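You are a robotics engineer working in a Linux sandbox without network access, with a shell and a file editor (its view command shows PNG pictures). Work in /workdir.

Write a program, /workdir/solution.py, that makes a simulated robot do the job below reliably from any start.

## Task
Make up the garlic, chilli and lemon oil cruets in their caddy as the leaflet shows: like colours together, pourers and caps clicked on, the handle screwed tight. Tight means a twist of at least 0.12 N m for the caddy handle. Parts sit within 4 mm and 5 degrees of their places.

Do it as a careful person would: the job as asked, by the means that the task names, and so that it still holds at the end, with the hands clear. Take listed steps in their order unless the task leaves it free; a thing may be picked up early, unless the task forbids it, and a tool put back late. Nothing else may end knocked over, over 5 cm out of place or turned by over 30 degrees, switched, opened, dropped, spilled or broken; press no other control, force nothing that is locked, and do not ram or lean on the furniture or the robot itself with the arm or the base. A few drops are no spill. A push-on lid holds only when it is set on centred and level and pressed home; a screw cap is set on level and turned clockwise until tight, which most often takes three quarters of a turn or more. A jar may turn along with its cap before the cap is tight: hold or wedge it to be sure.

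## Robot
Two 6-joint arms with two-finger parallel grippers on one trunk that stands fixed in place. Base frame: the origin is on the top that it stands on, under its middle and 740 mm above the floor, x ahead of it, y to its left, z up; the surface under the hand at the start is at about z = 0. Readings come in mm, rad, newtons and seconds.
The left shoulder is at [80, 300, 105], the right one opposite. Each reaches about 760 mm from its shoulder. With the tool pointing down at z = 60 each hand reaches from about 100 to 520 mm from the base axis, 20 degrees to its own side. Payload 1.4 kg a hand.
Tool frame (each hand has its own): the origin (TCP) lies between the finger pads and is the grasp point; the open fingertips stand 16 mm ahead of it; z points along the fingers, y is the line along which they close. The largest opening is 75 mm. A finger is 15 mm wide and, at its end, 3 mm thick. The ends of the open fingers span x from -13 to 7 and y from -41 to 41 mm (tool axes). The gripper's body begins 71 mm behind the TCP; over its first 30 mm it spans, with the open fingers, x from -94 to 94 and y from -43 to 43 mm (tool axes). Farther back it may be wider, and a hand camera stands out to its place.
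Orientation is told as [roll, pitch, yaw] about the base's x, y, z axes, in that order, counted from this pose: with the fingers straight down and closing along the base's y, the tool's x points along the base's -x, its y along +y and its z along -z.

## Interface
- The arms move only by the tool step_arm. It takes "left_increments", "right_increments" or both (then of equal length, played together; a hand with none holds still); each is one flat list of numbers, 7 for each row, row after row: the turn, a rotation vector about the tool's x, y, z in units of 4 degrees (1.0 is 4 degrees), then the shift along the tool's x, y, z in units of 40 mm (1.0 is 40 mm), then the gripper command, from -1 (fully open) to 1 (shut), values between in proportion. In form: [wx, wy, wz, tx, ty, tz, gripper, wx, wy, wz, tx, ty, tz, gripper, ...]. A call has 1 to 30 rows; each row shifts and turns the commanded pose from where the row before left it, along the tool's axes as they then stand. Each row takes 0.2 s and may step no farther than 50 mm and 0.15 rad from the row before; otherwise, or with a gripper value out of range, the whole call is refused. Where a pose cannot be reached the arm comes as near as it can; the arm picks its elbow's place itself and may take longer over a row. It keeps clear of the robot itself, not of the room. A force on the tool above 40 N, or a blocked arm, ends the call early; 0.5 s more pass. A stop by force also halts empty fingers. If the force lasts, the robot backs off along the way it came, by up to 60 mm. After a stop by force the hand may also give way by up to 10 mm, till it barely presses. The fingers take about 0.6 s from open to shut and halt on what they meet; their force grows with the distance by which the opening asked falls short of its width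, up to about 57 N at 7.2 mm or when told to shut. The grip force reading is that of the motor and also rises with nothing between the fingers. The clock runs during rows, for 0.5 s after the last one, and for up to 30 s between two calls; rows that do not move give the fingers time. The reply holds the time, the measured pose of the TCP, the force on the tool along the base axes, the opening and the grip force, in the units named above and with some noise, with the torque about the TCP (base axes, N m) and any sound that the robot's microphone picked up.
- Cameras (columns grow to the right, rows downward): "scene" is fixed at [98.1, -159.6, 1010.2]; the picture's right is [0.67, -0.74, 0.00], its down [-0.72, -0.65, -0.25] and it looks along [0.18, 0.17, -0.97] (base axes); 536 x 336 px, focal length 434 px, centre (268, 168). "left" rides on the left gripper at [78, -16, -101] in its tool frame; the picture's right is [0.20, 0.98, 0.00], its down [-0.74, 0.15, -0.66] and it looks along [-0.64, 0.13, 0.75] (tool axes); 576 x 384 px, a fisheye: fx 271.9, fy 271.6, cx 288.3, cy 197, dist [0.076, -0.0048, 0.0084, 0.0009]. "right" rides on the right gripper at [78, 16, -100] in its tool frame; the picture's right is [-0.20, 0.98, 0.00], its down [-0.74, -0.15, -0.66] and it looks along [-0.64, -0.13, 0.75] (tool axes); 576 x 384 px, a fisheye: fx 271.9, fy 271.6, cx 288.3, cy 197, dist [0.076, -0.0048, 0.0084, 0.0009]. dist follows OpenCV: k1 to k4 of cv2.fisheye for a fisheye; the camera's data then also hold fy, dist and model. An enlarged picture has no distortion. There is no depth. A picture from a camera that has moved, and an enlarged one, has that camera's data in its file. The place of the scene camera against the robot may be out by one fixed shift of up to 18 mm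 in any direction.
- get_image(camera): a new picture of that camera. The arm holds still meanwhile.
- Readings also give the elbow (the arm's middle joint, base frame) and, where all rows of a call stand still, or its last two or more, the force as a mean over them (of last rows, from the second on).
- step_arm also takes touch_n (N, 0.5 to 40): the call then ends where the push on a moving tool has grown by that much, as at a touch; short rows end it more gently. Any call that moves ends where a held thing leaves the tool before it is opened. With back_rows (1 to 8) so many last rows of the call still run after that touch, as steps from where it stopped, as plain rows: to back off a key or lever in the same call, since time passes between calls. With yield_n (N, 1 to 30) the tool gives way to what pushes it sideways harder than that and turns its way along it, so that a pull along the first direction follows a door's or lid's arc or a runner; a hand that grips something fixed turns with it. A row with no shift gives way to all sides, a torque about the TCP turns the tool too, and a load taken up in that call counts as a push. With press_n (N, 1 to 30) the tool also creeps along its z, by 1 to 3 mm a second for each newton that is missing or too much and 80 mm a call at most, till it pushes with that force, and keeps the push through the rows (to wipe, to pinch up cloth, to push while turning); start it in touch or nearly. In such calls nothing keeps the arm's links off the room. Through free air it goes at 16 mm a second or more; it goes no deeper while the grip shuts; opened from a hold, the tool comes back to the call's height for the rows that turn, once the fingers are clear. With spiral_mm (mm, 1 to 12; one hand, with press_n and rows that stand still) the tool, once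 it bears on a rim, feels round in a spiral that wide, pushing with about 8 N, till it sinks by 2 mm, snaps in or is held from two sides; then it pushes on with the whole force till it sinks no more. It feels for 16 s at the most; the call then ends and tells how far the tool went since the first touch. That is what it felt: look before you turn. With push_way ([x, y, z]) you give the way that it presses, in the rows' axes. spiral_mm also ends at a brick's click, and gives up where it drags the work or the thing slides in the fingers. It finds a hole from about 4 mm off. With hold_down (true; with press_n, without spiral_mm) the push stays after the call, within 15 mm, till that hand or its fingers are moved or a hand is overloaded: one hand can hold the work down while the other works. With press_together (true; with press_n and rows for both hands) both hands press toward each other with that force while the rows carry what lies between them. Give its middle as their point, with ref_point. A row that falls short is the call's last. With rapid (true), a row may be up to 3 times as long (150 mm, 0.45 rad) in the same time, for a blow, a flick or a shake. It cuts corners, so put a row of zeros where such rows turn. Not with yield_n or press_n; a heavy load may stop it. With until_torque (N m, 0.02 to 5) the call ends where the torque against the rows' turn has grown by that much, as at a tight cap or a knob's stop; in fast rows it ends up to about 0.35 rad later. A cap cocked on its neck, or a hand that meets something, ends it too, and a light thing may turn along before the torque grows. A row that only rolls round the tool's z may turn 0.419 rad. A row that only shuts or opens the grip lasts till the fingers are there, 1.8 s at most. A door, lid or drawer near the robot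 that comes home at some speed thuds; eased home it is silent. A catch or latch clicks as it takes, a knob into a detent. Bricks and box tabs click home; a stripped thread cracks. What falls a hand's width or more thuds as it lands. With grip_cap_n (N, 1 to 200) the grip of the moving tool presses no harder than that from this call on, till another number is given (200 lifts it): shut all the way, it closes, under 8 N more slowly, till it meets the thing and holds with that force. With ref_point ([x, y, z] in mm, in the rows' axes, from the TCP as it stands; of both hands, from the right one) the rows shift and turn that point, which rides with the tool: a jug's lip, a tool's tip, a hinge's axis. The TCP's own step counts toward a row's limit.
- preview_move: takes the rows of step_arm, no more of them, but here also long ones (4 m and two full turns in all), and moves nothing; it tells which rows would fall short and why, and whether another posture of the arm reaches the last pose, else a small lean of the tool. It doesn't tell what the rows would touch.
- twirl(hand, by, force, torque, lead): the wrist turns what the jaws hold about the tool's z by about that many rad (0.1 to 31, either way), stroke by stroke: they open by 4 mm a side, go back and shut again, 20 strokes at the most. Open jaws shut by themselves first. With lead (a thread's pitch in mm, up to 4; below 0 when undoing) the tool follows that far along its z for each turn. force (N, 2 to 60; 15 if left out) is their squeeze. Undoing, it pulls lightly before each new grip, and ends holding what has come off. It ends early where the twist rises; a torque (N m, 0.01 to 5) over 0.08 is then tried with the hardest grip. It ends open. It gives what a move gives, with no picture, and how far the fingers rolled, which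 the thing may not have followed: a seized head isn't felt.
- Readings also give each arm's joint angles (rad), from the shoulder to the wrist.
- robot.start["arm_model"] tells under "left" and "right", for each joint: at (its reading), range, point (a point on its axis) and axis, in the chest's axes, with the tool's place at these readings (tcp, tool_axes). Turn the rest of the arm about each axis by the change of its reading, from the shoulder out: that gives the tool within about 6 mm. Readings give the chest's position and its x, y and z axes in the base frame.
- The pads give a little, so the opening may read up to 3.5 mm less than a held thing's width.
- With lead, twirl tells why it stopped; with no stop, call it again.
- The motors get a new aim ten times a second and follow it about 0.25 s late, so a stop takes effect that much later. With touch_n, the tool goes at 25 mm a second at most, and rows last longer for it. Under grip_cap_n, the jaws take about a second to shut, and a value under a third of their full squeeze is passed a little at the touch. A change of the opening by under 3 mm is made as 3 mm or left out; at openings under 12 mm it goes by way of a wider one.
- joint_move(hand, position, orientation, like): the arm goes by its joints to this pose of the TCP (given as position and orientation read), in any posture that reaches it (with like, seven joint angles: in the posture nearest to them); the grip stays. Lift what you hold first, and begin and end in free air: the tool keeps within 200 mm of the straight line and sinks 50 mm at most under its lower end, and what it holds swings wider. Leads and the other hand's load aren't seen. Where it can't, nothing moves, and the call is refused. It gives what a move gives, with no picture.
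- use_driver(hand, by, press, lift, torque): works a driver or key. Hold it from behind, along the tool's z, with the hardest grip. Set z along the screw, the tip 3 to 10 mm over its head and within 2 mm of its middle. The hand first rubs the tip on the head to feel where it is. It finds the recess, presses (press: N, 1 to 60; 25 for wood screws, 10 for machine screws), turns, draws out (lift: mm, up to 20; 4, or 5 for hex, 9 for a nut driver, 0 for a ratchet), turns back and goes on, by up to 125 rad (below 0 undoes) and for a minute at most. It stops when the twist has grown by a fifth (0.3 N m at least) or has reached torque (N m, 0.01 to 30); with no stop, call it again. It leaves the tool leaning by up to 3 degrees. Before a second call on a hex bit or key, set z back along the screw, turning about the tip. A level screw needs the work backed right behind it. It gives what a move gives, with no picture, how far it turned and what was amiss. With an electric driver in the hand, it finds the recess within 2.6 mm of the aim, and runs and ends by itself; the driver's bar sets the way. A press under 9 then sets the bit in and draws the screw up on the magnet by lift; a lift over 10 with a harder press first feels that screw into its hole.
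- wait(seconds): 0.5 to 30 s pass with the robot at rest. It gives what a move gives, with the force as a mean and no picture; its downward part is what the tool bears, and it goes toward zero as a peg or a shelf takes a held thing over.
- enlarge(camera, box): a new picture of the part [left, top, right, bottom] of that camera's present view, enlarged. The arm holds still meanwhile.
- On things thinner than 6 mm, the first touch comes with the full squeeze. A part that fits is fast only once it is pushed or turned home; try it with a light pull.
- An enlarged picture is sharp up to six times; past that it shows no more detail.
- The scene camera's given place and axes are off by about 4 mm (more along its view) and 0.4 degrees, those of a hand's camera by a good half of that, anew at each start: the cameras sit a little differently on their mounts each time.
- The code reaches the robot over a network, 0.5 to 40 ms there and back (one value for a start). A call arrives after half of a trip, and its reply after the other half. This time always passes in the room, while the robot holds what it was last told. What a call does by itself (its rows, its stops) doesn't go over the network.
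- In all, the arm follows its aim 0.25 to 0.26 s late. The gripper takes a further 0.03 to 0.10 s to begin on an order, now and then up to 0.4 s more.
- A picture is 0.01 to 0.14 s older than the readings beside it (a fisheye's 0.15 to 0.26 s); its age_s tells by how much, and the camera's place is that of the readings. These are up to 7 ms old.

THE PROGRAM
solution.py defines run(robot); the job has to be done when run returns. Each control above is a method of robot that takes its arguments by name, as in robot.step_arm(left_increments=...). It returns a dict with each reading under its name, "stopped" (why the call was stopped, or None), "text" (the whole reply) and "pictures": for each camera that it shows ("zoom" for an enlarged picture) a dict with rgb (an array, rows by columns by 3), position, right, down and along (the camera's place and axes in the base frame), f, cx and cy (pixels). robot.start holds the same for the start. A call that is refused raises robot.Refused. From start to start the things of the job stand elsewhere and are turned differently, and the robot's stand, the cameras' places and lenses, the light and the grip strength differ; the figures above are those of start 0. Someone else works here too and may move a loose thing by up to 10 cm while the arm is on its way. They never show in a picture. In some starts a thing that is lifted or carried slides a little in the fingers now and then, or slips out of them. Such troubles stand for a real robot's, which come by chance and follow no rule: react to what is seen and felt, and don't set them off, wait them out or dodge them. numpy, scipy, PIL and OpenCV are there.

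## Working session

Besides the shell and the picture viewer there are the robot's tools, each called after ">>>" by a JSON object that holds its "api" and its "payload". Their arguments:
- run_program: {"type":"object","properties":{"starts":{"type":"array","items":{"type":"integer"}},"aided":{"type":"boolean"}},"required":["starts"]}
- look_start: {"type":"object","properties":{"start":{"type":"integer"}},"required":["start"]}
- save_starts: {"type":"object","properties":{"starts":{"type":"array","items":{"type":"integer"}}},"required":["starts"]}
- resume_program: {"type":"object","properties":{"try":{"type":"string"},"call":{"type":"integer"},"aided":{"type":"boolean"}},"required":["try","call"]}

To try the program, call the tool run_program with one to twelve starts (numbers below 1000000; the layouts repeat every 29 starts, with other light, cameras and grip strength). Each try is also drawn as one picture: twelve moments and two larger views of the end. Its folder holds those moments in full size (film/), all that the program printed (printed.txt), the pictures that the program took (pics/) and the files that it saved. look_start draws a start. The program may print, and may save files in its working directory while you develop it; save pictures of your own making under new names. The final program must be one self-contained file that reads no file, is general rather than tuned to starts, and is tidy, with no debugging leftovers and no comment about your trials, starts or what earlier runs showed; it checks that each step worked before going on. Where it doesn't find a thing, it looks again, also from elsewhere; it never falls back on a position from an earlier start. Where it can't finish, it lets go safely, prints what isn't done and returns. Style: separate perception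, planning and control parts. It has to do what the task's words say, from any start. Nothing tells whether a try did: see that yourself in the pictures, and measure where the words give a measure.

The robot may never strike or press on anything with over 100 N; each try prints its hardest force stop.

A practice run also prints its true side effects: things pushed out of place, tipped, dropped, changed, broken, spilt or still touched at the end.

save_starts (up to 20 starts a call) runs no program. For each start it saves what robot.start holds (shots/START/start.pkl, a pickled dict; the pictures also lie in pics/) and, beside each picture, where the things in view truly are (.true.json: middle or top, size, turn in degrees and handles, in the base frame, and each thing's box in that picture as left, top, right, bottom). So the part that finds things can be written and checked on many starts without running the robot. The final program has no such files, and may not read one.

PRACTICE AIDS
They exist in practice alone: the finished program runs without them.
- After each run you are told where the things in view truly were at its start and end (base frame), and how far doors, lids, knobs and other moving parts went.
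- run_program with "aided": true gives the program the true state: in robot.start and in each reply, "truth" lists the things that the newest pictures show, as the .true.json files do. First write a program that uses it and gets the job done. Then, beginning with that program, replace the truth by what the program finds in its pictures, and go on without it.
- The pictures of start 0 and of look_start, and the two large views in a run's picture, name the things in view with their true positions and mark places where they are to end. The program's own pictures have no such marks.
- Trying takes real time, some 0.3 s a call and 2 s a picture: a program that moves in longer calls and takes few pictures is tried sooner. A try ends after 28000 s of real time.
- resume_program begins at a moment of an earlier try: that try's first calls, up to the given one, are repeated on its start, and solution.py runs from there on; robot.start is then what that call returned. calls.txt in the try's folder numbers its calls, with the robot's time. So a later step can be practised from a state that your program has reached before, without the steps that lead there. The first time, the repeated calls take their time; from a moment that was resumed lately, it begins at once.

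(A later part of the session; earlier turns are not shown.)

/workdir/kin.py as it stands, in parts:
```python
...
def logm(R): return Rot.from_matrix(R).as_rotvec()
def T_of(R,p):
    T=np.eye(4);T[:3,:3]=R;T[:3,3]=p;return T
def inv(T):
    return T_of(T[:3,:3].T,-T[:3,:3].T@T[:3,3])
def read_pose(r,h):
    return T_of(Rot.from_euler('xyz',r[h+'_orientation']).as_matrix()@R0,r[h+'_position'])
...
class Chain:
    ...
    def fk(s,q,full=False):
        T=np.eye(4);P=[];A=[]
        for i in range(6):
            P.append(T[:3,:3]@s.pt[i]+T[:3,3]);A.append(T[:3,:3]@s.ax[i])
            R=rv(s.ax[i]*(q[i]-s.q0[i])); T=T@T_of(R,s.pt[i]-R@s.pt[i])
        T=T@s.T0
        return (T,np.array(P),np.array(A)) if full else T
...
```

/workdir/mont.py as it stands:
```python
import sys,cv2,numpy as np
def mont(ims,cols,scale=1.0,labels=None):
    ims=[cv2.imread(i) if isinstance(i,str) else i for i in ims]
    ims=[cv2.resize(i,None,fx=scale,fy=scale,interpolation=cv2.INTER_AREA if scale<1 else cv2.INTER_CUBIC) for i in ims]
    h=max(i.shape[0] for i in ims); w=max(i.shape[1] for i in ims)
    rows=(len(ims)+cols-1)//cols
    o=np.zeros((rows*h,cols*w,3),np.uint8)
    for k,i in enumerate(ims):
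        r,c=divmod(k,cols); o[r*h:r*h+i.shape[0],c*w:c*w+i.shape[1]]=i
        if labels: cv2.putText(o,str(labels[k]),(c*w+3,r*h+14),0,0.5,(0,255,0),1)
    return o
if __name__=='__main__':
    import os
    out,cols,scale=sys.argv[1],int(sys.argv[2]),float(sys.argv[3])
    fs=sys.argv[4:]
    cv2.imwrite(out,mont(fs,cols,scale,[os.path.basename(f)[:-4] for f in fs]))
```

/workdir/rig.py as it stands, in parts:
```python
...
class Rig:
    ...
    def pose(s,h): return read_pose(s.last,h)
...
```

View /workdir/view/a.png

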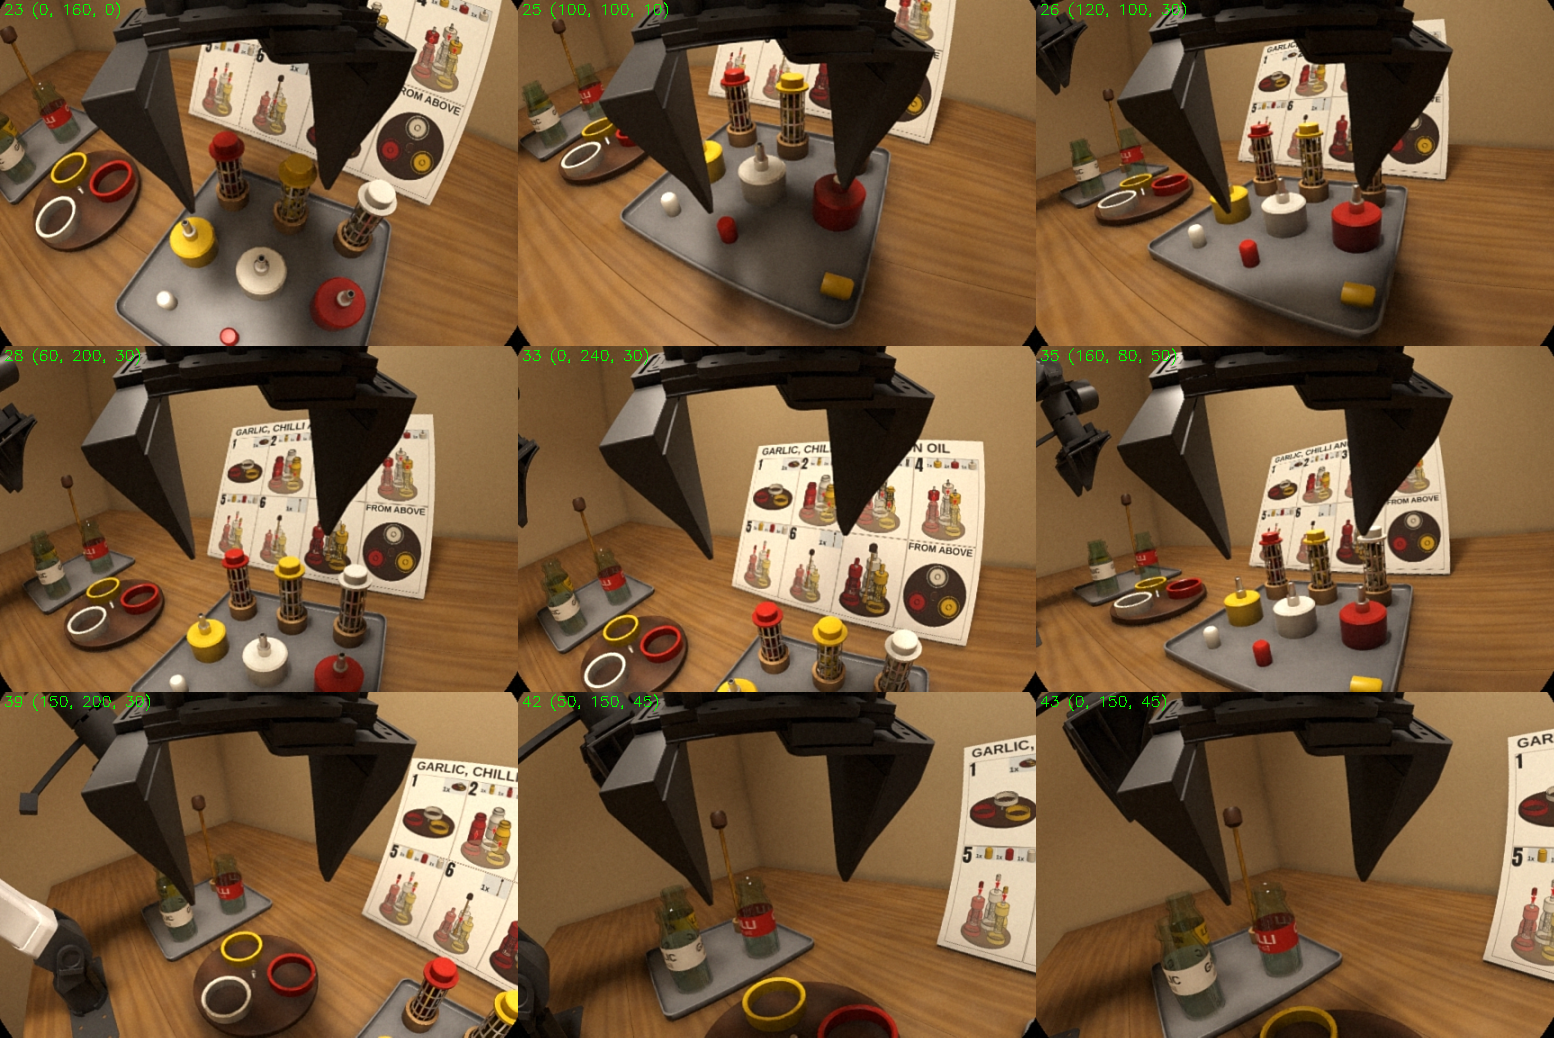

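View /workdir/view/b.png

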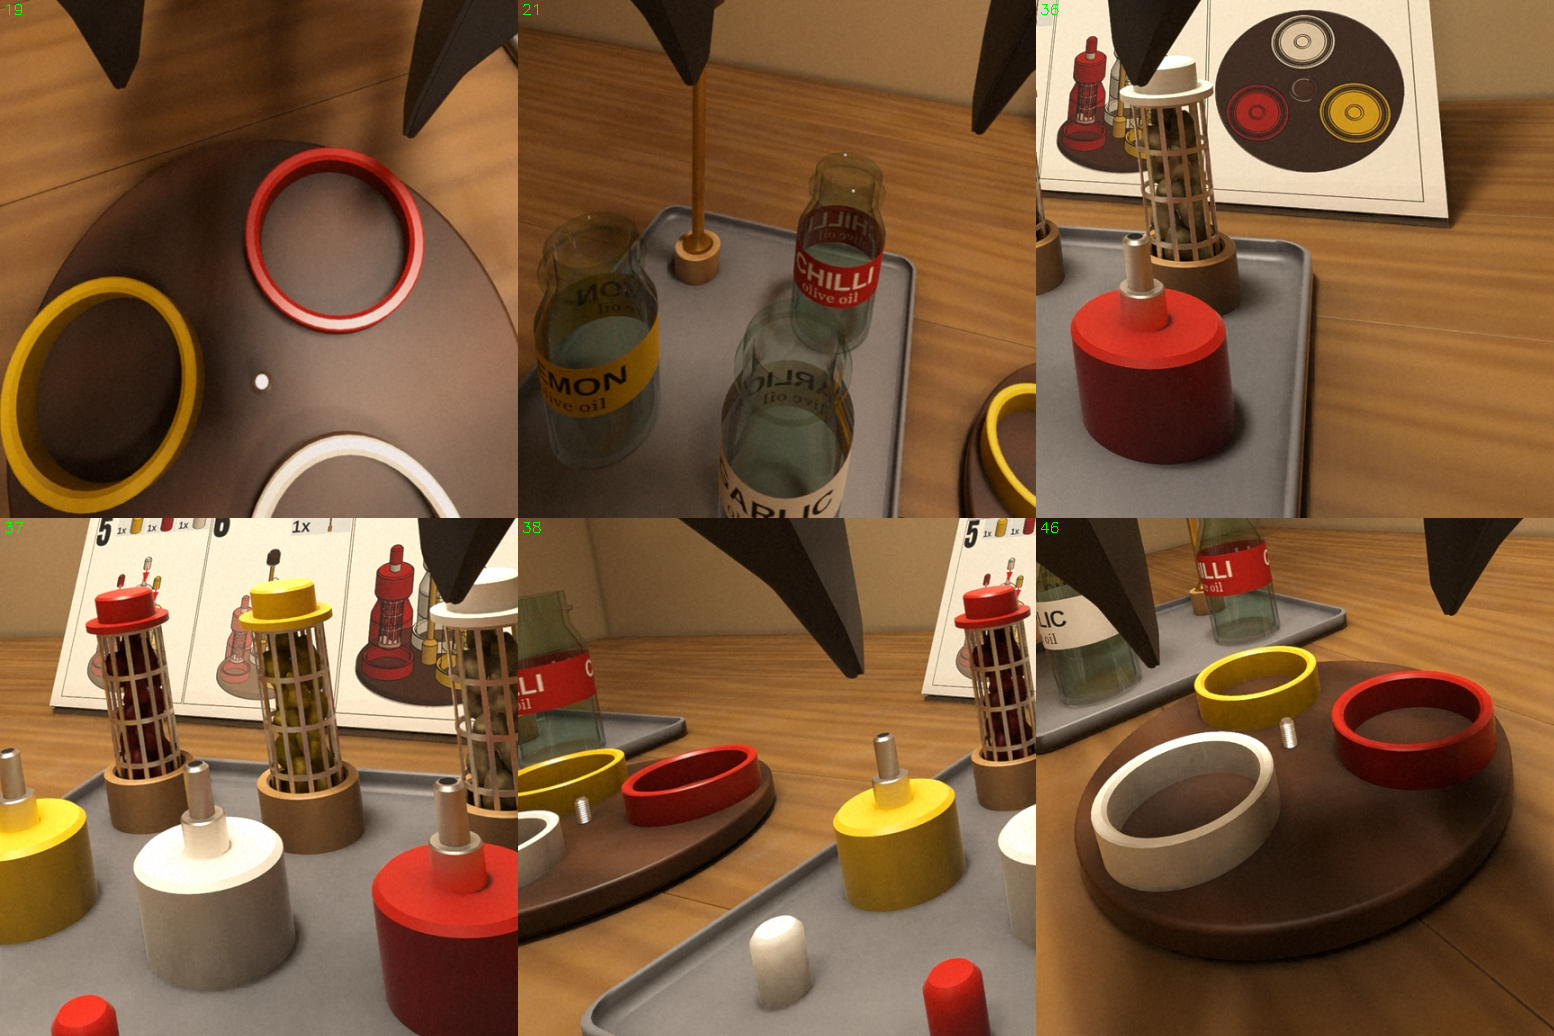

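```bash
cd /workdir
cat > vis0.py <<'E'
import numpy as np,cv2
from kin import *
class View:
    def __init__(s,p):
        s.rgb=p['rgb'];s.h,s.w=s.rgb.shape[:2]
        R=np.array([p['right'],p['down'],p['along']]).T
        s.pose=T_of(Rot.from_matrix(R).as_matrix(),p['position'])
        s.f=np.array([p['f'],p.get('fy',p['f'])]);s.c=np.array([p['cx'],p['cy']])-PIX
        s.k=np.array(p['dist']) if p.get('model')=='fisheye' else None
        s.img=cv2.GaussianBlur(s.rgb.astype(np.float32),(0,0),0.6)
    def project(s,P):
        if s.k is None: return P[:,:2]/np.maximum(P[:,2:],1e-3)*s.f+s.c
        r=np.hypot(P[:,0],P[:,1])+1e-9;t=np.minimum(np.arctan2(r,P[:,2]),1.5);t2=t*t
        d=t*(1+t2*(s.k[0]+t2*(s.k[1]+t2*(s.k[2]+t2*s.k[3]))))
        return P[:,:2]*(d/r)[:,None]*s.f+s.c
    def rays(s,uv):
        m=(np.atleast_2d(uv)-s.c)/s.f
        if s.k is None: d=np.c_[m,np.ones(len(m))];return d/np.linalg.norm(d,axis=1)[:,None]
        rd=np.hypot(*m.T)+1e-9;t=rd.copy()
        for i in range(12):
            t2=t*t;t=rd/(1+t2*(s.k[0]+t2*(s.k[1]+t2*(s.k[2]+t2*s.k[3]))))
        return np.c_[m*(np.sin(t)/rd)[:,None],np.cos(t)]
PIX=0.5
def app(T,P): return P@T[:3,:3].T+T[:3,3]
def outline(prof,c,step,crease=()):
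    """returns rows: seg index, fraction, angle, kind"""
    r,z=prof[:,0],prof[:,1];dr,dz=np.diff(r),np.diff(z);L=np.hypot(dr,dz);nr,nz=dz/L,-dr/L
    cr,ca=np.hypot(c[0],c[1]),np.arctan2(c[1],c[0]);out=[]
    for i in range(1,len(r)-1):
        if r[i]<0.1: continue
        n=max(12,int(2*np.pi*r[i]/step));a=ca+np.arange(n)*2*np.pi/n
        rad=cr*np.cos(a-ca)-r[i]
        f0=nr[i-1]*rad+nz[i-1]*(c[2]-z[i])>0;f1=nr[i]*rad+nz[i]*(c[2]-z[i])>0
        convex=dr[i-1]*dz[i]-dz[i-1]*dr[i]>0
        sil=(f0!=f1)&convex;cre=f0&f1&(i in crease)
        for m,k in((sil,0),(cre,1)):
            out.append(np.c_[np.full(m.sum(),i),np.zeros(m.sum()),a[m],np.full(m.sum(),k)])
    for i in range(len(L)):
        if nr[i]<0.2 or L[i]<3: continue
        x=(r[i]-nz[i]*(c[2]-z[i])/nr[i])/cr
        if abs(x)>=1: continue
        n=max(1,int(L[i]/step));u=(np.arange(n)+.5)/n
        for sg in(-1,1): out.append(np.c_[np.full(n,i),u,np.full(n,ca+sg*np.arccos(x)),np.full(n,2)])
    return np.vstack(out)
def points(prof,S):
    i=S[:,0].astype(int);u=S[:,1:2];rz=prof[i]*(1-u)+prof[i+1]*u;c,s=np.cos(S[:,2]),np.sin(S[:,2])
    d=prof[i+1]-prof[i]
    P=np.c_[rz[:,0]*c,rz[:,0]*s,rz[:,1]]
    T=np.where((S[:,3]==2)[:,None],np.c_[d[:,0]*c,d[:,0]*s,d[:,1]],np.c_[-s,c,0*c])
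    return P,T/np.linalg.norm(T,axis=1)[:,None]
def hidden(prof,c,P,eps=0.7):
    D=P-c;L=np.linalg.norm(D,axis=1);D=D/L[:,None];hit=np.zeros(len(P),bool)
    for (r0,z0),(r1,z1) in zip(prof[:-1],prof[1:]):
        if abs(z1-z0)<1e-6:
            t=(z0-c[2])/(D[:,2]+1e-12);rr=np.hypot(c[0]+t*D[:,0],c[1]+t*D[:,1])
            hit|=(t>0)&(t<L-eps)&(rr>min(r0,r1))&(rr<max(r0,r1))
        else:
            k=(r1-r0)/(z1-z0);b0=r0+k*(c[2]-z0);b1=k*D[:,2]
            A=D[:,0]**2+D[:,1]**2-b1**2;B=c[0]*D[:,0]+c[1]*D[:,1]-b0*b1;C=c[0]**2+c[1]**2-b0**2
            q=B*B-A*C;ok=q>0;q=np.sqrt(np.abs(q))
            for t in((-B-q)/(A+1e-12),(-B+q)/(A+1e-12)):
                zz=c[2]+t*D[:,2];hit|=ok&(t>0)&(t<L-eps)&(zz>min(z0,z1))&(zz<max(z0,z1))
    return hit
G=dict(disc_h=14.,disc_r=88.,ring_o=31.5,ring_i=27.5,ring_c=1.0,ring_d=52.,stud_h=27.,p_r=23.5,p_h=33.,p_c=2.5,p_cv=2.,col_r=6.,col_h=43.,tube_r=3.7,
       fl0=86.,fl1=89.,knob_r=13.,cup_r=20.,cup_h=22.,cap_c=2.,lab0=32.,lab1=64.,lab_r=26.2,floor=4.)
def shapes(g):
    A=np.array
    return dict(
     disc=(A([(0,0),(g['disc_r'],0),(g['disc_r'],g['disc_h']-2),(g['disc_r']-2,g['disc_h']),(0,g['disc_h'])]),()),
     ring=(A([(g['ring_i']+1,g['disc_h']),(g['ring_o'],g['disc_h']),(g['ring_o'],30-g['ring_c']),(g['ring_o']-g['ring_c'],30),(g['ring_i']+g['ring_c'],30),(g['ring_i'],30-g['ring_c']),(g['ring_i'],g['disc_h']),(g['ring_i']+1,g['disc_h'])]),()),
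     stud=(A([(0,g['disc_h']),(3,g['disc_h']),(3,g['stud_h']),(0,g['stud_h'])]),()),
     pourer=(A([(0,0),(g['p_r'],0),(g['p_r'],g['p_h']-g['p_cv']),(g['p_r']-g['p_c'],g['p_h']),(g['col_r'],g['p_h']),(g['col_r'],g['col_h']),(g['tube_r'],g['col_h']),(g['tube_r'],58),(0,58)]),(2,)),
     infuser=(A([(0,g['fl0']),(18,g['fl0']),(18,g['fl1']),(g['knob_r'],g['fl1']),(g['knob_r'],98),(g['knob_r']-1,99),(0,99)]),(2,4)),
     cup=(A([(0,0),(g['cup_r'],0),(g['cup_r'],g['cup_h']),(15,g['cup_h']),(15,3),(0,3)]),(2,)),
     cage=(A([(0,0),(14,0),(14,86),(0,86)]),()),
     cap=(A([(0,0),(8,0),(8,22-g['cap_c']),(8-g['cap_c'],22),(0,22)]),()),
     label=(A([(g['lab_r']-.1,g['lab0']),(g['lab_r'],g['lab0']),(g['lab_r'],g['lab1']),(g['lab_r']-.1,g['lab1'])]),(1,2)),
    )
E
python3 - <<'E'
import pickle,cv2,numpy as np
from vis0 import *
from mont import mont
D=pickle.load(open('runs/006_start4/log.pkl','rb'));P=[e for e in D['log'] if e['kind']=='pic']
for h in('left','right'):
    ch=Chain(D['start'],h);E=[];M=[]
    for e in P:
        if e['cam']!=h: continue
        T=read_pose(e['read'],h);F=ch.fk(np.array(e['read'][h+'_joint angles'])[J])
        E.append(np.r_[F[:3,3]-T[:3,3],np.degrees(logm(F[:3,:3]@T[:3,:3].T))])
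        X=inv(T)@View(e['pic']).pose;M.append(np.r_[X[:3,3],logm(X[:3,:3])])
    print(h,'fk err',np.abs(E).max(0).round(2),'mount',np.mean(M,0).round(4),np.std(M,0).round(4))
    print(ch.fk(np.array([0,0,np.pi/2,np.pi/2,np.pi/2,0]),True))
E
```

```text
left fk err [0.45 0.37 0.46 0.1  0.17 0.14] mount [  77.8499  -15.3471 -100.9545   -0.5995   -0.4873    1.303 ] [0.391  0.216  0.1651 0.0007 0.0007 0.0006]
(array([[-9.99999984e-01,  9.35955925e-05,  1.49525654e-04,
         2.80981432e+02],
       [ 9.35829912e-05,  9.99999992e-01, -8.42800429e-05,
         3.00013562e+02],
       [-1.49533542e-04, -8.42660486e-05, -9.99999985e-01,
         1.88676243e+02],
       [ 0.00000000e+00,  0.00000000e+00,  0.00000000e+00,
         1.00000000e+00]]), array([[ 60.        , 300.        ,  64.1       ],
       [ 80.04485605, 299.93879618, 105.        ],
       [ 79.94105699, 299.95618326, 368.97143581],
       [324.94590615, 299.913429  , 429.02767662],
       [364.47458627, 300.00622263, 355.01980651],
       [324.97147128, 299.98689792, 319.71026768]]), array([[ 0.00000000e+00,  0.00000000e+00, -1.00000000e+00],
       [ 6.39725490e-05,  9.99999998e-01,  0.00000000e+00],
       [ 6.39725490e-05,  9.99999998e-01,  5.03184362e-18],
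       [ 6.39725490e-05,  9.99999998e-01, -1.63556711e-17],
       [ 9.99999975e-01, -8.46323996e-05,  2.07002757e-04],
       [-1.48506949e-04,  6.88442220e-05,  9.99999987e-01]]))
right fk err [0.47 0.38 0.66 0.16 0.07 0.12] mount [  77.718    15.8726 -100.5536   -0.5153   -0.6317    1.6894] [0.1544 0.2462 0.2903 0.0009 0.0006 0.0006]
(array([[-9.99999995e-01,  8.94434821e-05, -4.39743961e-05,
         2.80972726e+02],
       [ 8.94448440e-05,  9.99999996e-01, -3.09690171e-05,
        -2.99991751e+02],
       [ 4.39716259e-05, -3.09729502e-05, -9.99999999e-01,
         1.88776353e+02],
       [ 0.00000000e+00,  0.00000000e+00,  0.00000000e+00,
         1.00000000e+00]]), array([[  60.        , -300.        ,   64.1       ],
       [  80.00089823, -299.93620358,  105.        ],
       [  79.99901454, -300.02345142,  368.99184151],
       [ 325.01698926, -300.03614828,  429.1074959 ],
       [ 364.50372545, -299.98906693,  355.03060714],
       [ 325.00967997, -300.04803766,  319.75147884]]), array([[ 0.00000000e+00,  0.00000000e+00,  1.00000000e+00],
       [ 1.10100251e-04,  9.99999994e-01,  0.00000000e+00],
       [ 1.10100251e-04,  9.99999994e-01, -5.34935606e-19],
       [ 1.10100251e-04,  9.99999994e-01, -4.00914278e-20],
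       [-9.99999994e-01,  1.06750432e-04, -3.29349628e-05],
       [-4.28936036e-05, -2.20693874e-05, -9.99999999e-01]]))
```

```bash
cd /workdir; cat > cal0.py <<'E'
import pickle,cv2,json,sys,numpy as np
from vis0 import *
from mont import mont
np.set_printoptions(precision=2,suppress=True,linewidth=200)
COL={'garlic':'w','white':'w','chilli':'r','red':'r','lemon':'y','yellow':'y'}
def scene(truth,g):
    parts=[]
    def add(sh,col,p): parts.append((sh,col,T_of(np.eye(3),p)))
    for t in truth:
        n=t['name'];c=np.array(t['centre']);c[2]=g['floor'];col=COL.get(n.split()[0])
        if n=='cruet caddy':
            c[:2]+=g.get('cx',0),g.get('cy',0)
            c[2]=0;add('disc','d',c);add('stud','m',c)
            for k,a in zip('wry',(90,210,330)):
                a=np.radians(a+t['yaw']+g.get('cyaw',0));add('ring',k,c+g['ring_d']*np.array([np.cos(a),np.sin(a),0]))
        elif 'oil cruet' in n: add('label',col,c)
        elif 'infuser' in n: add('infuser',col,c);add('cup','c',c);add('cage',None,c)
        elif n.endswith('pourer'): add('pourer',col,c)
        elif 'cap' in n and not t['tilt']: add('cap',col,c)
    return parts
def finger_mask(v,cam):
    return None
def samples(v,cam,parts,SH,step_px=3):
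    c=cam[:3,3];out=[]
    for k,(sh,col,T) in enumerate(parts):
        if col is None: continue
        prof,cre=SH[sh];cl=app(inv(T),c[None])[0]
        S=outline(prof,cl,max(1.0,step_px*np.linalg.norm(cl)/v.f[0]),cre)
        if sh=='label': S=S[(np.cos(S[:,2]-np.arctan2(cl[1],cl[0]))>prof[1,0]/np.hypot(*cl[:2])-1e-3)]
        out.append(np.c_[S,np.full(len(S),k)])
    S=np.vstack(out);P,Tn=world(S,parts,SH)
    Pc=app(inv(cam),P);uv=v.project(Pc)
    ok=(Pc[:,2]>10)&(uv[:,0]>4)&(uv[:,0]<v.w-5)&(uv[:,1]>4)&(uv[:,1]<v.h-5)
    S,P=S[ok],P[ok];h=np.zeros(len(S),bool)
    for sh,col,T in parts: h|=hidden(SH[sh][0],app(inv(T),c[None])[0],app(inv(T),P),1.5)
    return S[~h]
def world(S,parts,SH):
    P=np.zeros((len(S),3));Tn=P.copy()
    for k in np.unique(S[:,4]).astype(int):
        m=S[:,4]==k;sh,col,T=parts[k];p,t=points(SH[sh][0],S[m]);P[m]=app(T,p);Tn[m]=t@T[:3,:3].T
    return P,Tn
def proj(v,cam,P,Tn):
    I=inv(cam);uv=v.project(app(I,P));t=v.project(app(I,P+0.2*Tn))-uv;t/=np.linalg.norm(t,axis=1)[:,None]+1e-12
    return uv,np.c_[t[:,1],-t[:,0]]
def samp(img,uv):
    sh=uv.shape[:-1];u=uv.reshape(sh[0],-1,2).astype(np.float32)
    return cv2.remap(img,u[...,0],u[...,1],cv2.INTER_LINEAR,borderMode=cv2.BORDER_REPLICATE).reshape(*sh,-1)
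def search(v,uv,n,L):
    s=np.arange(-L-1,L+1.01,0.5);t=np.c_[-n[:,1],n[:,0]]
    pr=sum(samp(v.img,uv[:,None]+s[None,:,None]*n[:,None]+k*t[:,None]) for k in(-1,0,1))/3
    d=pr[:,2:]-pr[:,:-2];g=np.linalg.norm(d,axis=2);s=s[1:-1]
    pk=(g[:,1:-1]>=g[:,:-2])&(g[:,1:-1]>g[:,2:])&(g[:,1:-1]>4)
    sc=pk*np.sqrt(g[:,1:-1])*np.exp(-.5*(s[1:-1]/(0.7*L))**2)
    j=sc.argmax(1)+1;i=np.arange(len(uv));a,b,c=g[i,j-1],g[i,j],g[i,j+1]
    off=s[j]+0.5*np.clip(0.5*(a-c)/(a-2*b+c-1e-9),-1,1)
    return off,(sc.max(1)>0)*np.minimum(1,b/15)
def move(cam,x): return cam@T_of(rv(x[3:]),x[:3])
def coarse(v,cam,parts,SH):
    S=samples(v,cam,parts,SH);P,Tn=world(S,parts,SH)
    L=np.log(cv2.GaussianBlur(v.img,(0,0),1.5*v.f[0]/272)+8);L=np.dstack([L[...,0]-L[...,1],L[...,1]-L[...,2],0.3*L[...,1]])
    gx=cv2.Sobel(L,-1,1,0);gy=cv2.Sobel(L,-1,0,1)
    A=np.dstack([(gx*gx).sum(2),(gx*gy).sum(2),(gy*gy).sum(2)]);A/=(A[...,0]+A[...,2]+0.02*(272/v.f[0])**2)[...,None]
    def score(c):
        uv,n=proj(v,c,P,Tn);a=samp(A,uv[:,None])[:,0]
        return np.sum((a[:,0]-a[:,2])*(n[:,0]**2-n[:,1]**2)+4*a[:,1]*n[:,0]*n[:,1])/len(uv)
    best=(score(cam),cam)
    for rng,st in((6,.75),(1,.25)):
        c0=best[1];g=np.radians(np.arange(-rng,rng+.01,st))
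        for a in g:
            for b in g:
                for r in np.radians([-3,0,3] if rng>2 else [-1.5,0,1.5]):
                    c=c0@T_of(rv([a,b,r]),[0,0,0]);s=score(c)
                    if s>best[0]: best=(s,c)
    return best
def refine(v,cam,parts,SH,Ls=(6,4,3,2,2,1.5,1.5)):
    z=max(1,v.f[0]/450)
    for L in Ls:
        S=samples(v,cam,parts,SH);P,Tn=world(S,parts,SH);uv,n=proj(v,cam,P,Tn)
        off,w=search(v,uv,n,np.round(L*z*2)/2)
        Jm=np.array([((proj(v,move(cam,np.eye(6)[k]*e),P,Tn)[0]-uv)*n).sum(1)/e for k,e in enumerate([.1]*3+[1e-3]*3)]).T
        x=np.zeros(6)
        for it in range(6):
            r=off-Jm@x;W=w/(1+(r/(0.3*L*z))**2)**2
            H=Jm.T@(Jm*W[:,None]);x=np.linalg.solve(H+np.diag([.02]*3+[50]*3),Jm.T@(W*off))
        cam=move(cam,x)
    r=off-Jm@x
    return cam,dict(S=S,q=uv+off[:,None]*n,n=n,w=W,r=r,H=H)
def draw(v,cam,parts,SH,sc=2):
    S=samples(v,cam,parts,SH,2);P,Tn=world(S,parts,SH);uv,n=proj(v,cam,P,Tn)
    im=cv2.resize(v.rgb[:,:,::-1],None,fx=sc,fy=sc,interpolation=cv2.INTER_CUBIC)
    for p in np.round((uv+.5)*sc-.5).astype(int): im[p[1],p[0]]=(0,255,0)
    return im[::-1,::-1].copy()
if __name__=='__main__':
    out=[]
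    for st in(4,21):
        D=pickle.load(open(f'runs/006_start{st}/log.pkl','rb'));P=[e for e in D['log'] if e['kind']=='pic']
        truth=json.load(open(f'shots/{st}/pics/000_scene.true.json'))['things'];parts=scene(truth,G);SH=shapes(G)
        for i,e in enumerate(P):
            v=View(e['pic'])
            if e['box'] is not None: s,cam=0,cam
            else: s,cam=coarse(v,v.pose,parts,SH)
            cam,I=refine(v,cam,parts,SH)
            print(st,i,e['cam'],round(s,2),len(I['S']),round(I['w'].sum()/len(I['S']),2),cam[:3,3]-v.pose[:3,3],np.degrees(logm(cam[:3,:3]@v.pose[:3,:3].T)))
            out.append((st,i,cam))
    pickle.dump(out,open('cal0.pkl','wb'))
E
time python3 cal0.py | head -50
```

```text
4 0 left 0.75 457 0.32 [-0.47 -1.38 -2.64] [1.53 1.84 0.68]
4 1 left 0.69 1137 0.35 [-0.51  0.92  1.36] [2.49 0.92 0.96]
4 2 left 0.66 1196 0.34 [-1.08  0.69  1.84] [2.94 1.18 0.48]
4 3 left 0.72 904 0.35 [-0.71 -3.17 -0.63] [3.04 1.4  0.36]
4 4 left 0.43 1310 0.26 [0.22 3.89 3.61] [3.23 0.71 0.71]
4 5 left 0.43 1113 0.32 [1.   5.05 4.67] [3.28 0.42 0.61]
4 6 left 0.57 1351 0.34 [-3.19  1.34 -1.44] [2.9  1.38 1.  ]
4 7 left 0.58 1179 0.37 [-3.13  2.03 -4.01] [2.56 1.6  1.46]
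4 8 left 0.47 1292 0.22 [-0.5   1.78 -1.92] [2.05 3.44 1.51]
4 9 left 0.53 1037 0.39 [-3.27  2.31 -7.68] [1.98 1.9  1.55]
4 10 left 0.65 981 0.39 [-1.73  1.58 -5.26] [2.5  1.29 1.36]
4 11 left 0.52 1018 0.34 [-3.94  3.87 -2.39] [2.62 1.92 1.22]
4 12 left 0.66 866 0.39 [-3.15  3.23 -3.42] [2.45 1.75 1.39]
4 13 left 0.7 742 0.39 [-2.95  3.98 -3.83] [2.26 1.99 1.31]
4 14 left 0.71 972 0.35 [-1.57  2.27  0.88] [2.8  1.67 0.79]
4 15 left 0.43 1174 0.32 [-2.26  6.31 -2.77] [2.53 1.32 1.49]
4 16 left 0.64 1122 0.38 [-2.15 -1.65 -5.82] [2.4  1.75 1.25]
4 17 left 0.64 1114 0.33 [-1.15  0.24  1.76] [3.11 1.08 0.63]
4 18 left 0.68 1091 0.3 [-1.33  0.78  2.19] [3.14 0.89 0.39]
4 19 left 0 1021 0.42 [-0.76  0.04  2.65] [3.22 0.98 0.66]
4 20 left 0.67 454 0.4 [-3.8  -4.58 -4.22] [0.12 2.98 1.19]
4 21 left 0 454 0.37 [-3.08 -6.39 -3.4 ] [0.38 3.15 1.35]
4 22 right 0.77 325 0.53 [-2.54 -0.19 -2.15] [ 0.58 -1.11  0.21]
4 23 right 0.68 1262 0.4 [-4.69  3.04 -3.1 ] [ 0.42 -0.88  0.14]
4 24 right 0.6 1199 0.36 [-3.8   3.14 -2.17] [ 0.4  -0.56  0.04]
4 25 right 0.47 1210 0.28 [-3.81  3.5  -0.49] [ 0.15 -0.59  0.23]
4 26 right 0.5 1062 0.31 [-3.55  2.87  1.4 ] [ 0.01 -0.52  0.41]
4 27 right 0.67 1203 0.39 [-4.81  3.15 -1.36] [ 0.25 -0.82  0.43]
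4 28 right 0.66 1062 0.38 [-3.41  3.4  -0.81] [ 0.17 -0.72  0.43]
4 29 right 0.57 1161 0.32 [-3.65  3.35 -0.27] [ 0.08 -0.88  0.4 ]
4 30 right 0.67 1159 0.37 [-4.23  3.23 -1.42] [ 0.33 -0.52  0.54]
4 31 right 0.73 993 0.39 [-2.93  3.13  1.03] [ 0.23 -0.46  0.5 ]
4 32 right 0.59 1141 0.32 [-3.08  3.35  0.05] [ 0.26 -0.22  0.12]
4 33 right 0.69 741 0.46 [-5.32  3.06 -2.05] [ 0.3  -1.03  0.68]
4 34 right 0.54 1019 0.35 [-3.16  2.65  1.91] [ 0.21 -0.94  0.41]
4 35 right 0.55 1015 0.36 [-5.25  2.17 -0.84] [ 0.43 -1.5   0.34]
4 36 right 0 701 0.5 [-2.06  2.03  3.9 ] [ 0.52 -0.4   0.39]
4 37 right 0 1667 0.46 [-1.92  1.93  3.68] [ 0.63 -0.4   0.37]
4 38 right 0 1347 0.47 [-5.17  1.55 -0.43] [ 0.44 -1.47  0.36]
4 39 right 0.72 668 0.46 [-4.96  3.75 -3.45] [ 0.15 -0.62  0.34]
4 40 right 0.69 703 0.44 [-4.95  3.08 -4.04] [ 0.02 -0.44  0.18]
4 41 right 0.7 528 0.47 [-4.89  2.95 -3.48] [-0.04 -0.76  0.49]
4 42 right 0.67 387 0.48 [-3.97  2.18 -4.01] [-0.23 -0.48  0.38]
4 43 right 0.67 269 0.25 [-2.66 -3.16 -4.02] [-0.64 -0.84  0.61]
4 44 right 0.67 134 0.51 [-2.5   4.41 -8.45] [ 0.7  -0.44  0.09]
4 45 right 0.63 821 0.38 [-4.02  2.63 -4.93] [ 0.18 -1.08  0.42]
4 46 right 0 1510 0.42 [-3.29  2.41 -5.19] [ 0.28 -0.92  0.5 ]
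4 47 scene 0.39 793 0.33 [-15.67   9.15 -12.52] [-0.17 -0.67 -0.03]
21 0 left 0.73 379 0.43 [-1.33  7.1  -0.71] [-1.32  1.02 -0.75]
21 1 left 0.49 1151 0.23 [ 2.62  8.63 -1.11] [-0.18  1.8  -0.72]
real	0m58.622s
user	0m57.147s
sys	0m0.516s
```

```bash
cd /workdir; cat > cal1.py <<'E'
from cal0 import *
import vis0
cams=pickle.load(open('cal0.pkl','rb'))
data={}
for st in(4,21):
    D=pickle.load(open(f'runs/006_start{st}/log.pkl','rb'));P=[e for e in D['log'] if e['kind']=='pic']
    data[st]=(P,json.load(open(f'shots/{st}/pics/000_scene.true.json'))['things'])
g=dict(G)
names=[k for k in G]+[f'{a}{st}' for st in(4,21) for a in('cx','cy','cyaw')]
for k in names: g.setdefault(k,0.)
def gg(g,st): return {**g,**{a:g[f'{a}{st}'] for a in('cx','cy','cyaw')}}
V={(st,i):View(data[st][0][i]['pic']) for st,i,c in cams}
cams={(st,i):c for st,i,c in cams if data[st][0][i]['cam']!='scene'}
for it,Ls in enumerate([(4,3),(3,3),(3,2),(2,2),(2,2),(2,1.5),(1.5,1.5)]):
    H=np.eye(len(names))*0.1;b=np.zeros(len(names));tot=0
    for (st,i),cam in cams.items():
        v=V[st,i];truth=data[st][1];parts=scene(truth,gg(g,st));SH=shapes(g)
        if v.k is not None and (i+it)%3 and it<6: continue
        cam,I=refine(v,cam,parts,SH,Ls);cams[st,i]=cam
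        S=I['S'];P,Tn=world(S,parts,SH);uv,_=proj(v,cam,P,Tn);n=I['n'];r=((I['q']-uv)*n).sum(1)
        Jc=np.array([((proj(v,move(cam,np.eye(6)[k]*e),P,Tn)[0]-uv)*n).sum(1)/e for k,e in enumerate([.1]*3+[1e-3]*3)]).T
        Jg=[]
        for k in names:
            g2=dict(g);g2[k]+=.05;P2,_=world(S,scene(truth,gg(g2,st)),shapes(g2));Jg.append(((v.project(app(inv(cam),P2))-uv)*n).sum(1)/.05)
        Jg=np.array(Jg).T;W=I['w'];Hc=np.linalg.inv(Jc.T@(Jc*W[:,None])+np.diag([.02]*3+[50]*3));X=Jg.T@(Jc*W[:,None])
        H+=Jg.T@(Jg*W[:,None])-X@Hc@X.T;b+=Jg.T@(W*r)-X@Hc@(Jc.T@(W*r));tot+=W.sum()/len(W)
    x=np.linalg.solve(H,b)
    for k,d in zip(names,x): g[k]+=d*1.3
    print(it,round(tot,2),{k:round(float(g[k]),1) for k in names})
pickle.dump((g,cams),open('cal1.pkl','wb'))
ims=[draw(V[4,i],cams[4,i],scene(data[4][1],gg(g,4)),shapes(g),1.4) for i in(21,36,37,46)]
cv2.imwrite('view/a.png',mont(ims,2))
E
time python3 cal1.py | tail -2
```

```text
5 19.7 {'disc_h': 13.8, 'disc_r': 88.1, 'ring_o': 31.5, 'ring_i': 26.8, 'ring_c': 1.3, 'ring_d': 52.0, 'stud_h': 24.0, 'p_r': 23.5, 'p_h': 31.1, 'p_c': 2.0, 'p_cv': 2.1, 'col_r': 7.0, 'col_h': 41.7, 'tube_r': 4.0, 'fl0': 85.0, 'fl1': 88.0, 'knob_r': 12.4, 'cup_r': 20.0, 'cup_h': 21.4, 'cap_c': 2.8, 'lab0': 33.3, 'lab1': 64.6, 'lab_r': 26.1, 'floor': 3.6, 'cx4': 0.0, 'cy4': 0.1, 'cyaw4': -0.2, 'cx21': 0.1, 'cy21': 0.2, 'cyaw21': -0.4}
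6 45.81 {'disc_h': 13.7, 'disc_r': 88.1, 'ring_o': 31.5, 'ring_i': 26.8, 'ring_c': 1.3, 'ring_d': 52.0, 'stud_h': 24.1, 'p_r': 23.4, 'p_h': 31.1, 'p_c': 2.0, 'p_cv': 2.2, 'col_r': 6.9, 'col_h': 41.7, 'tube_r': 4.0, 'fl0': 85.0, 'fl1': 88.0, 'knob_r': 12.4, 'cup_r': 19.9, 'cup_h': 21.4, 'cap_c': 2.8, 'lab0': 33.4, 'lab1': 64.7, 'lab_r': 26.1, 'floor': 3.6, 'cx4': 0.0, 'cy4': 0.1, 'cyaw4': -0.2, 'cx21': 0.1, 'cy21': 0.2, 'cyaw21': -0.4}
real	0m42.569s
user	0m53.053s
sys	0m0.605s
```

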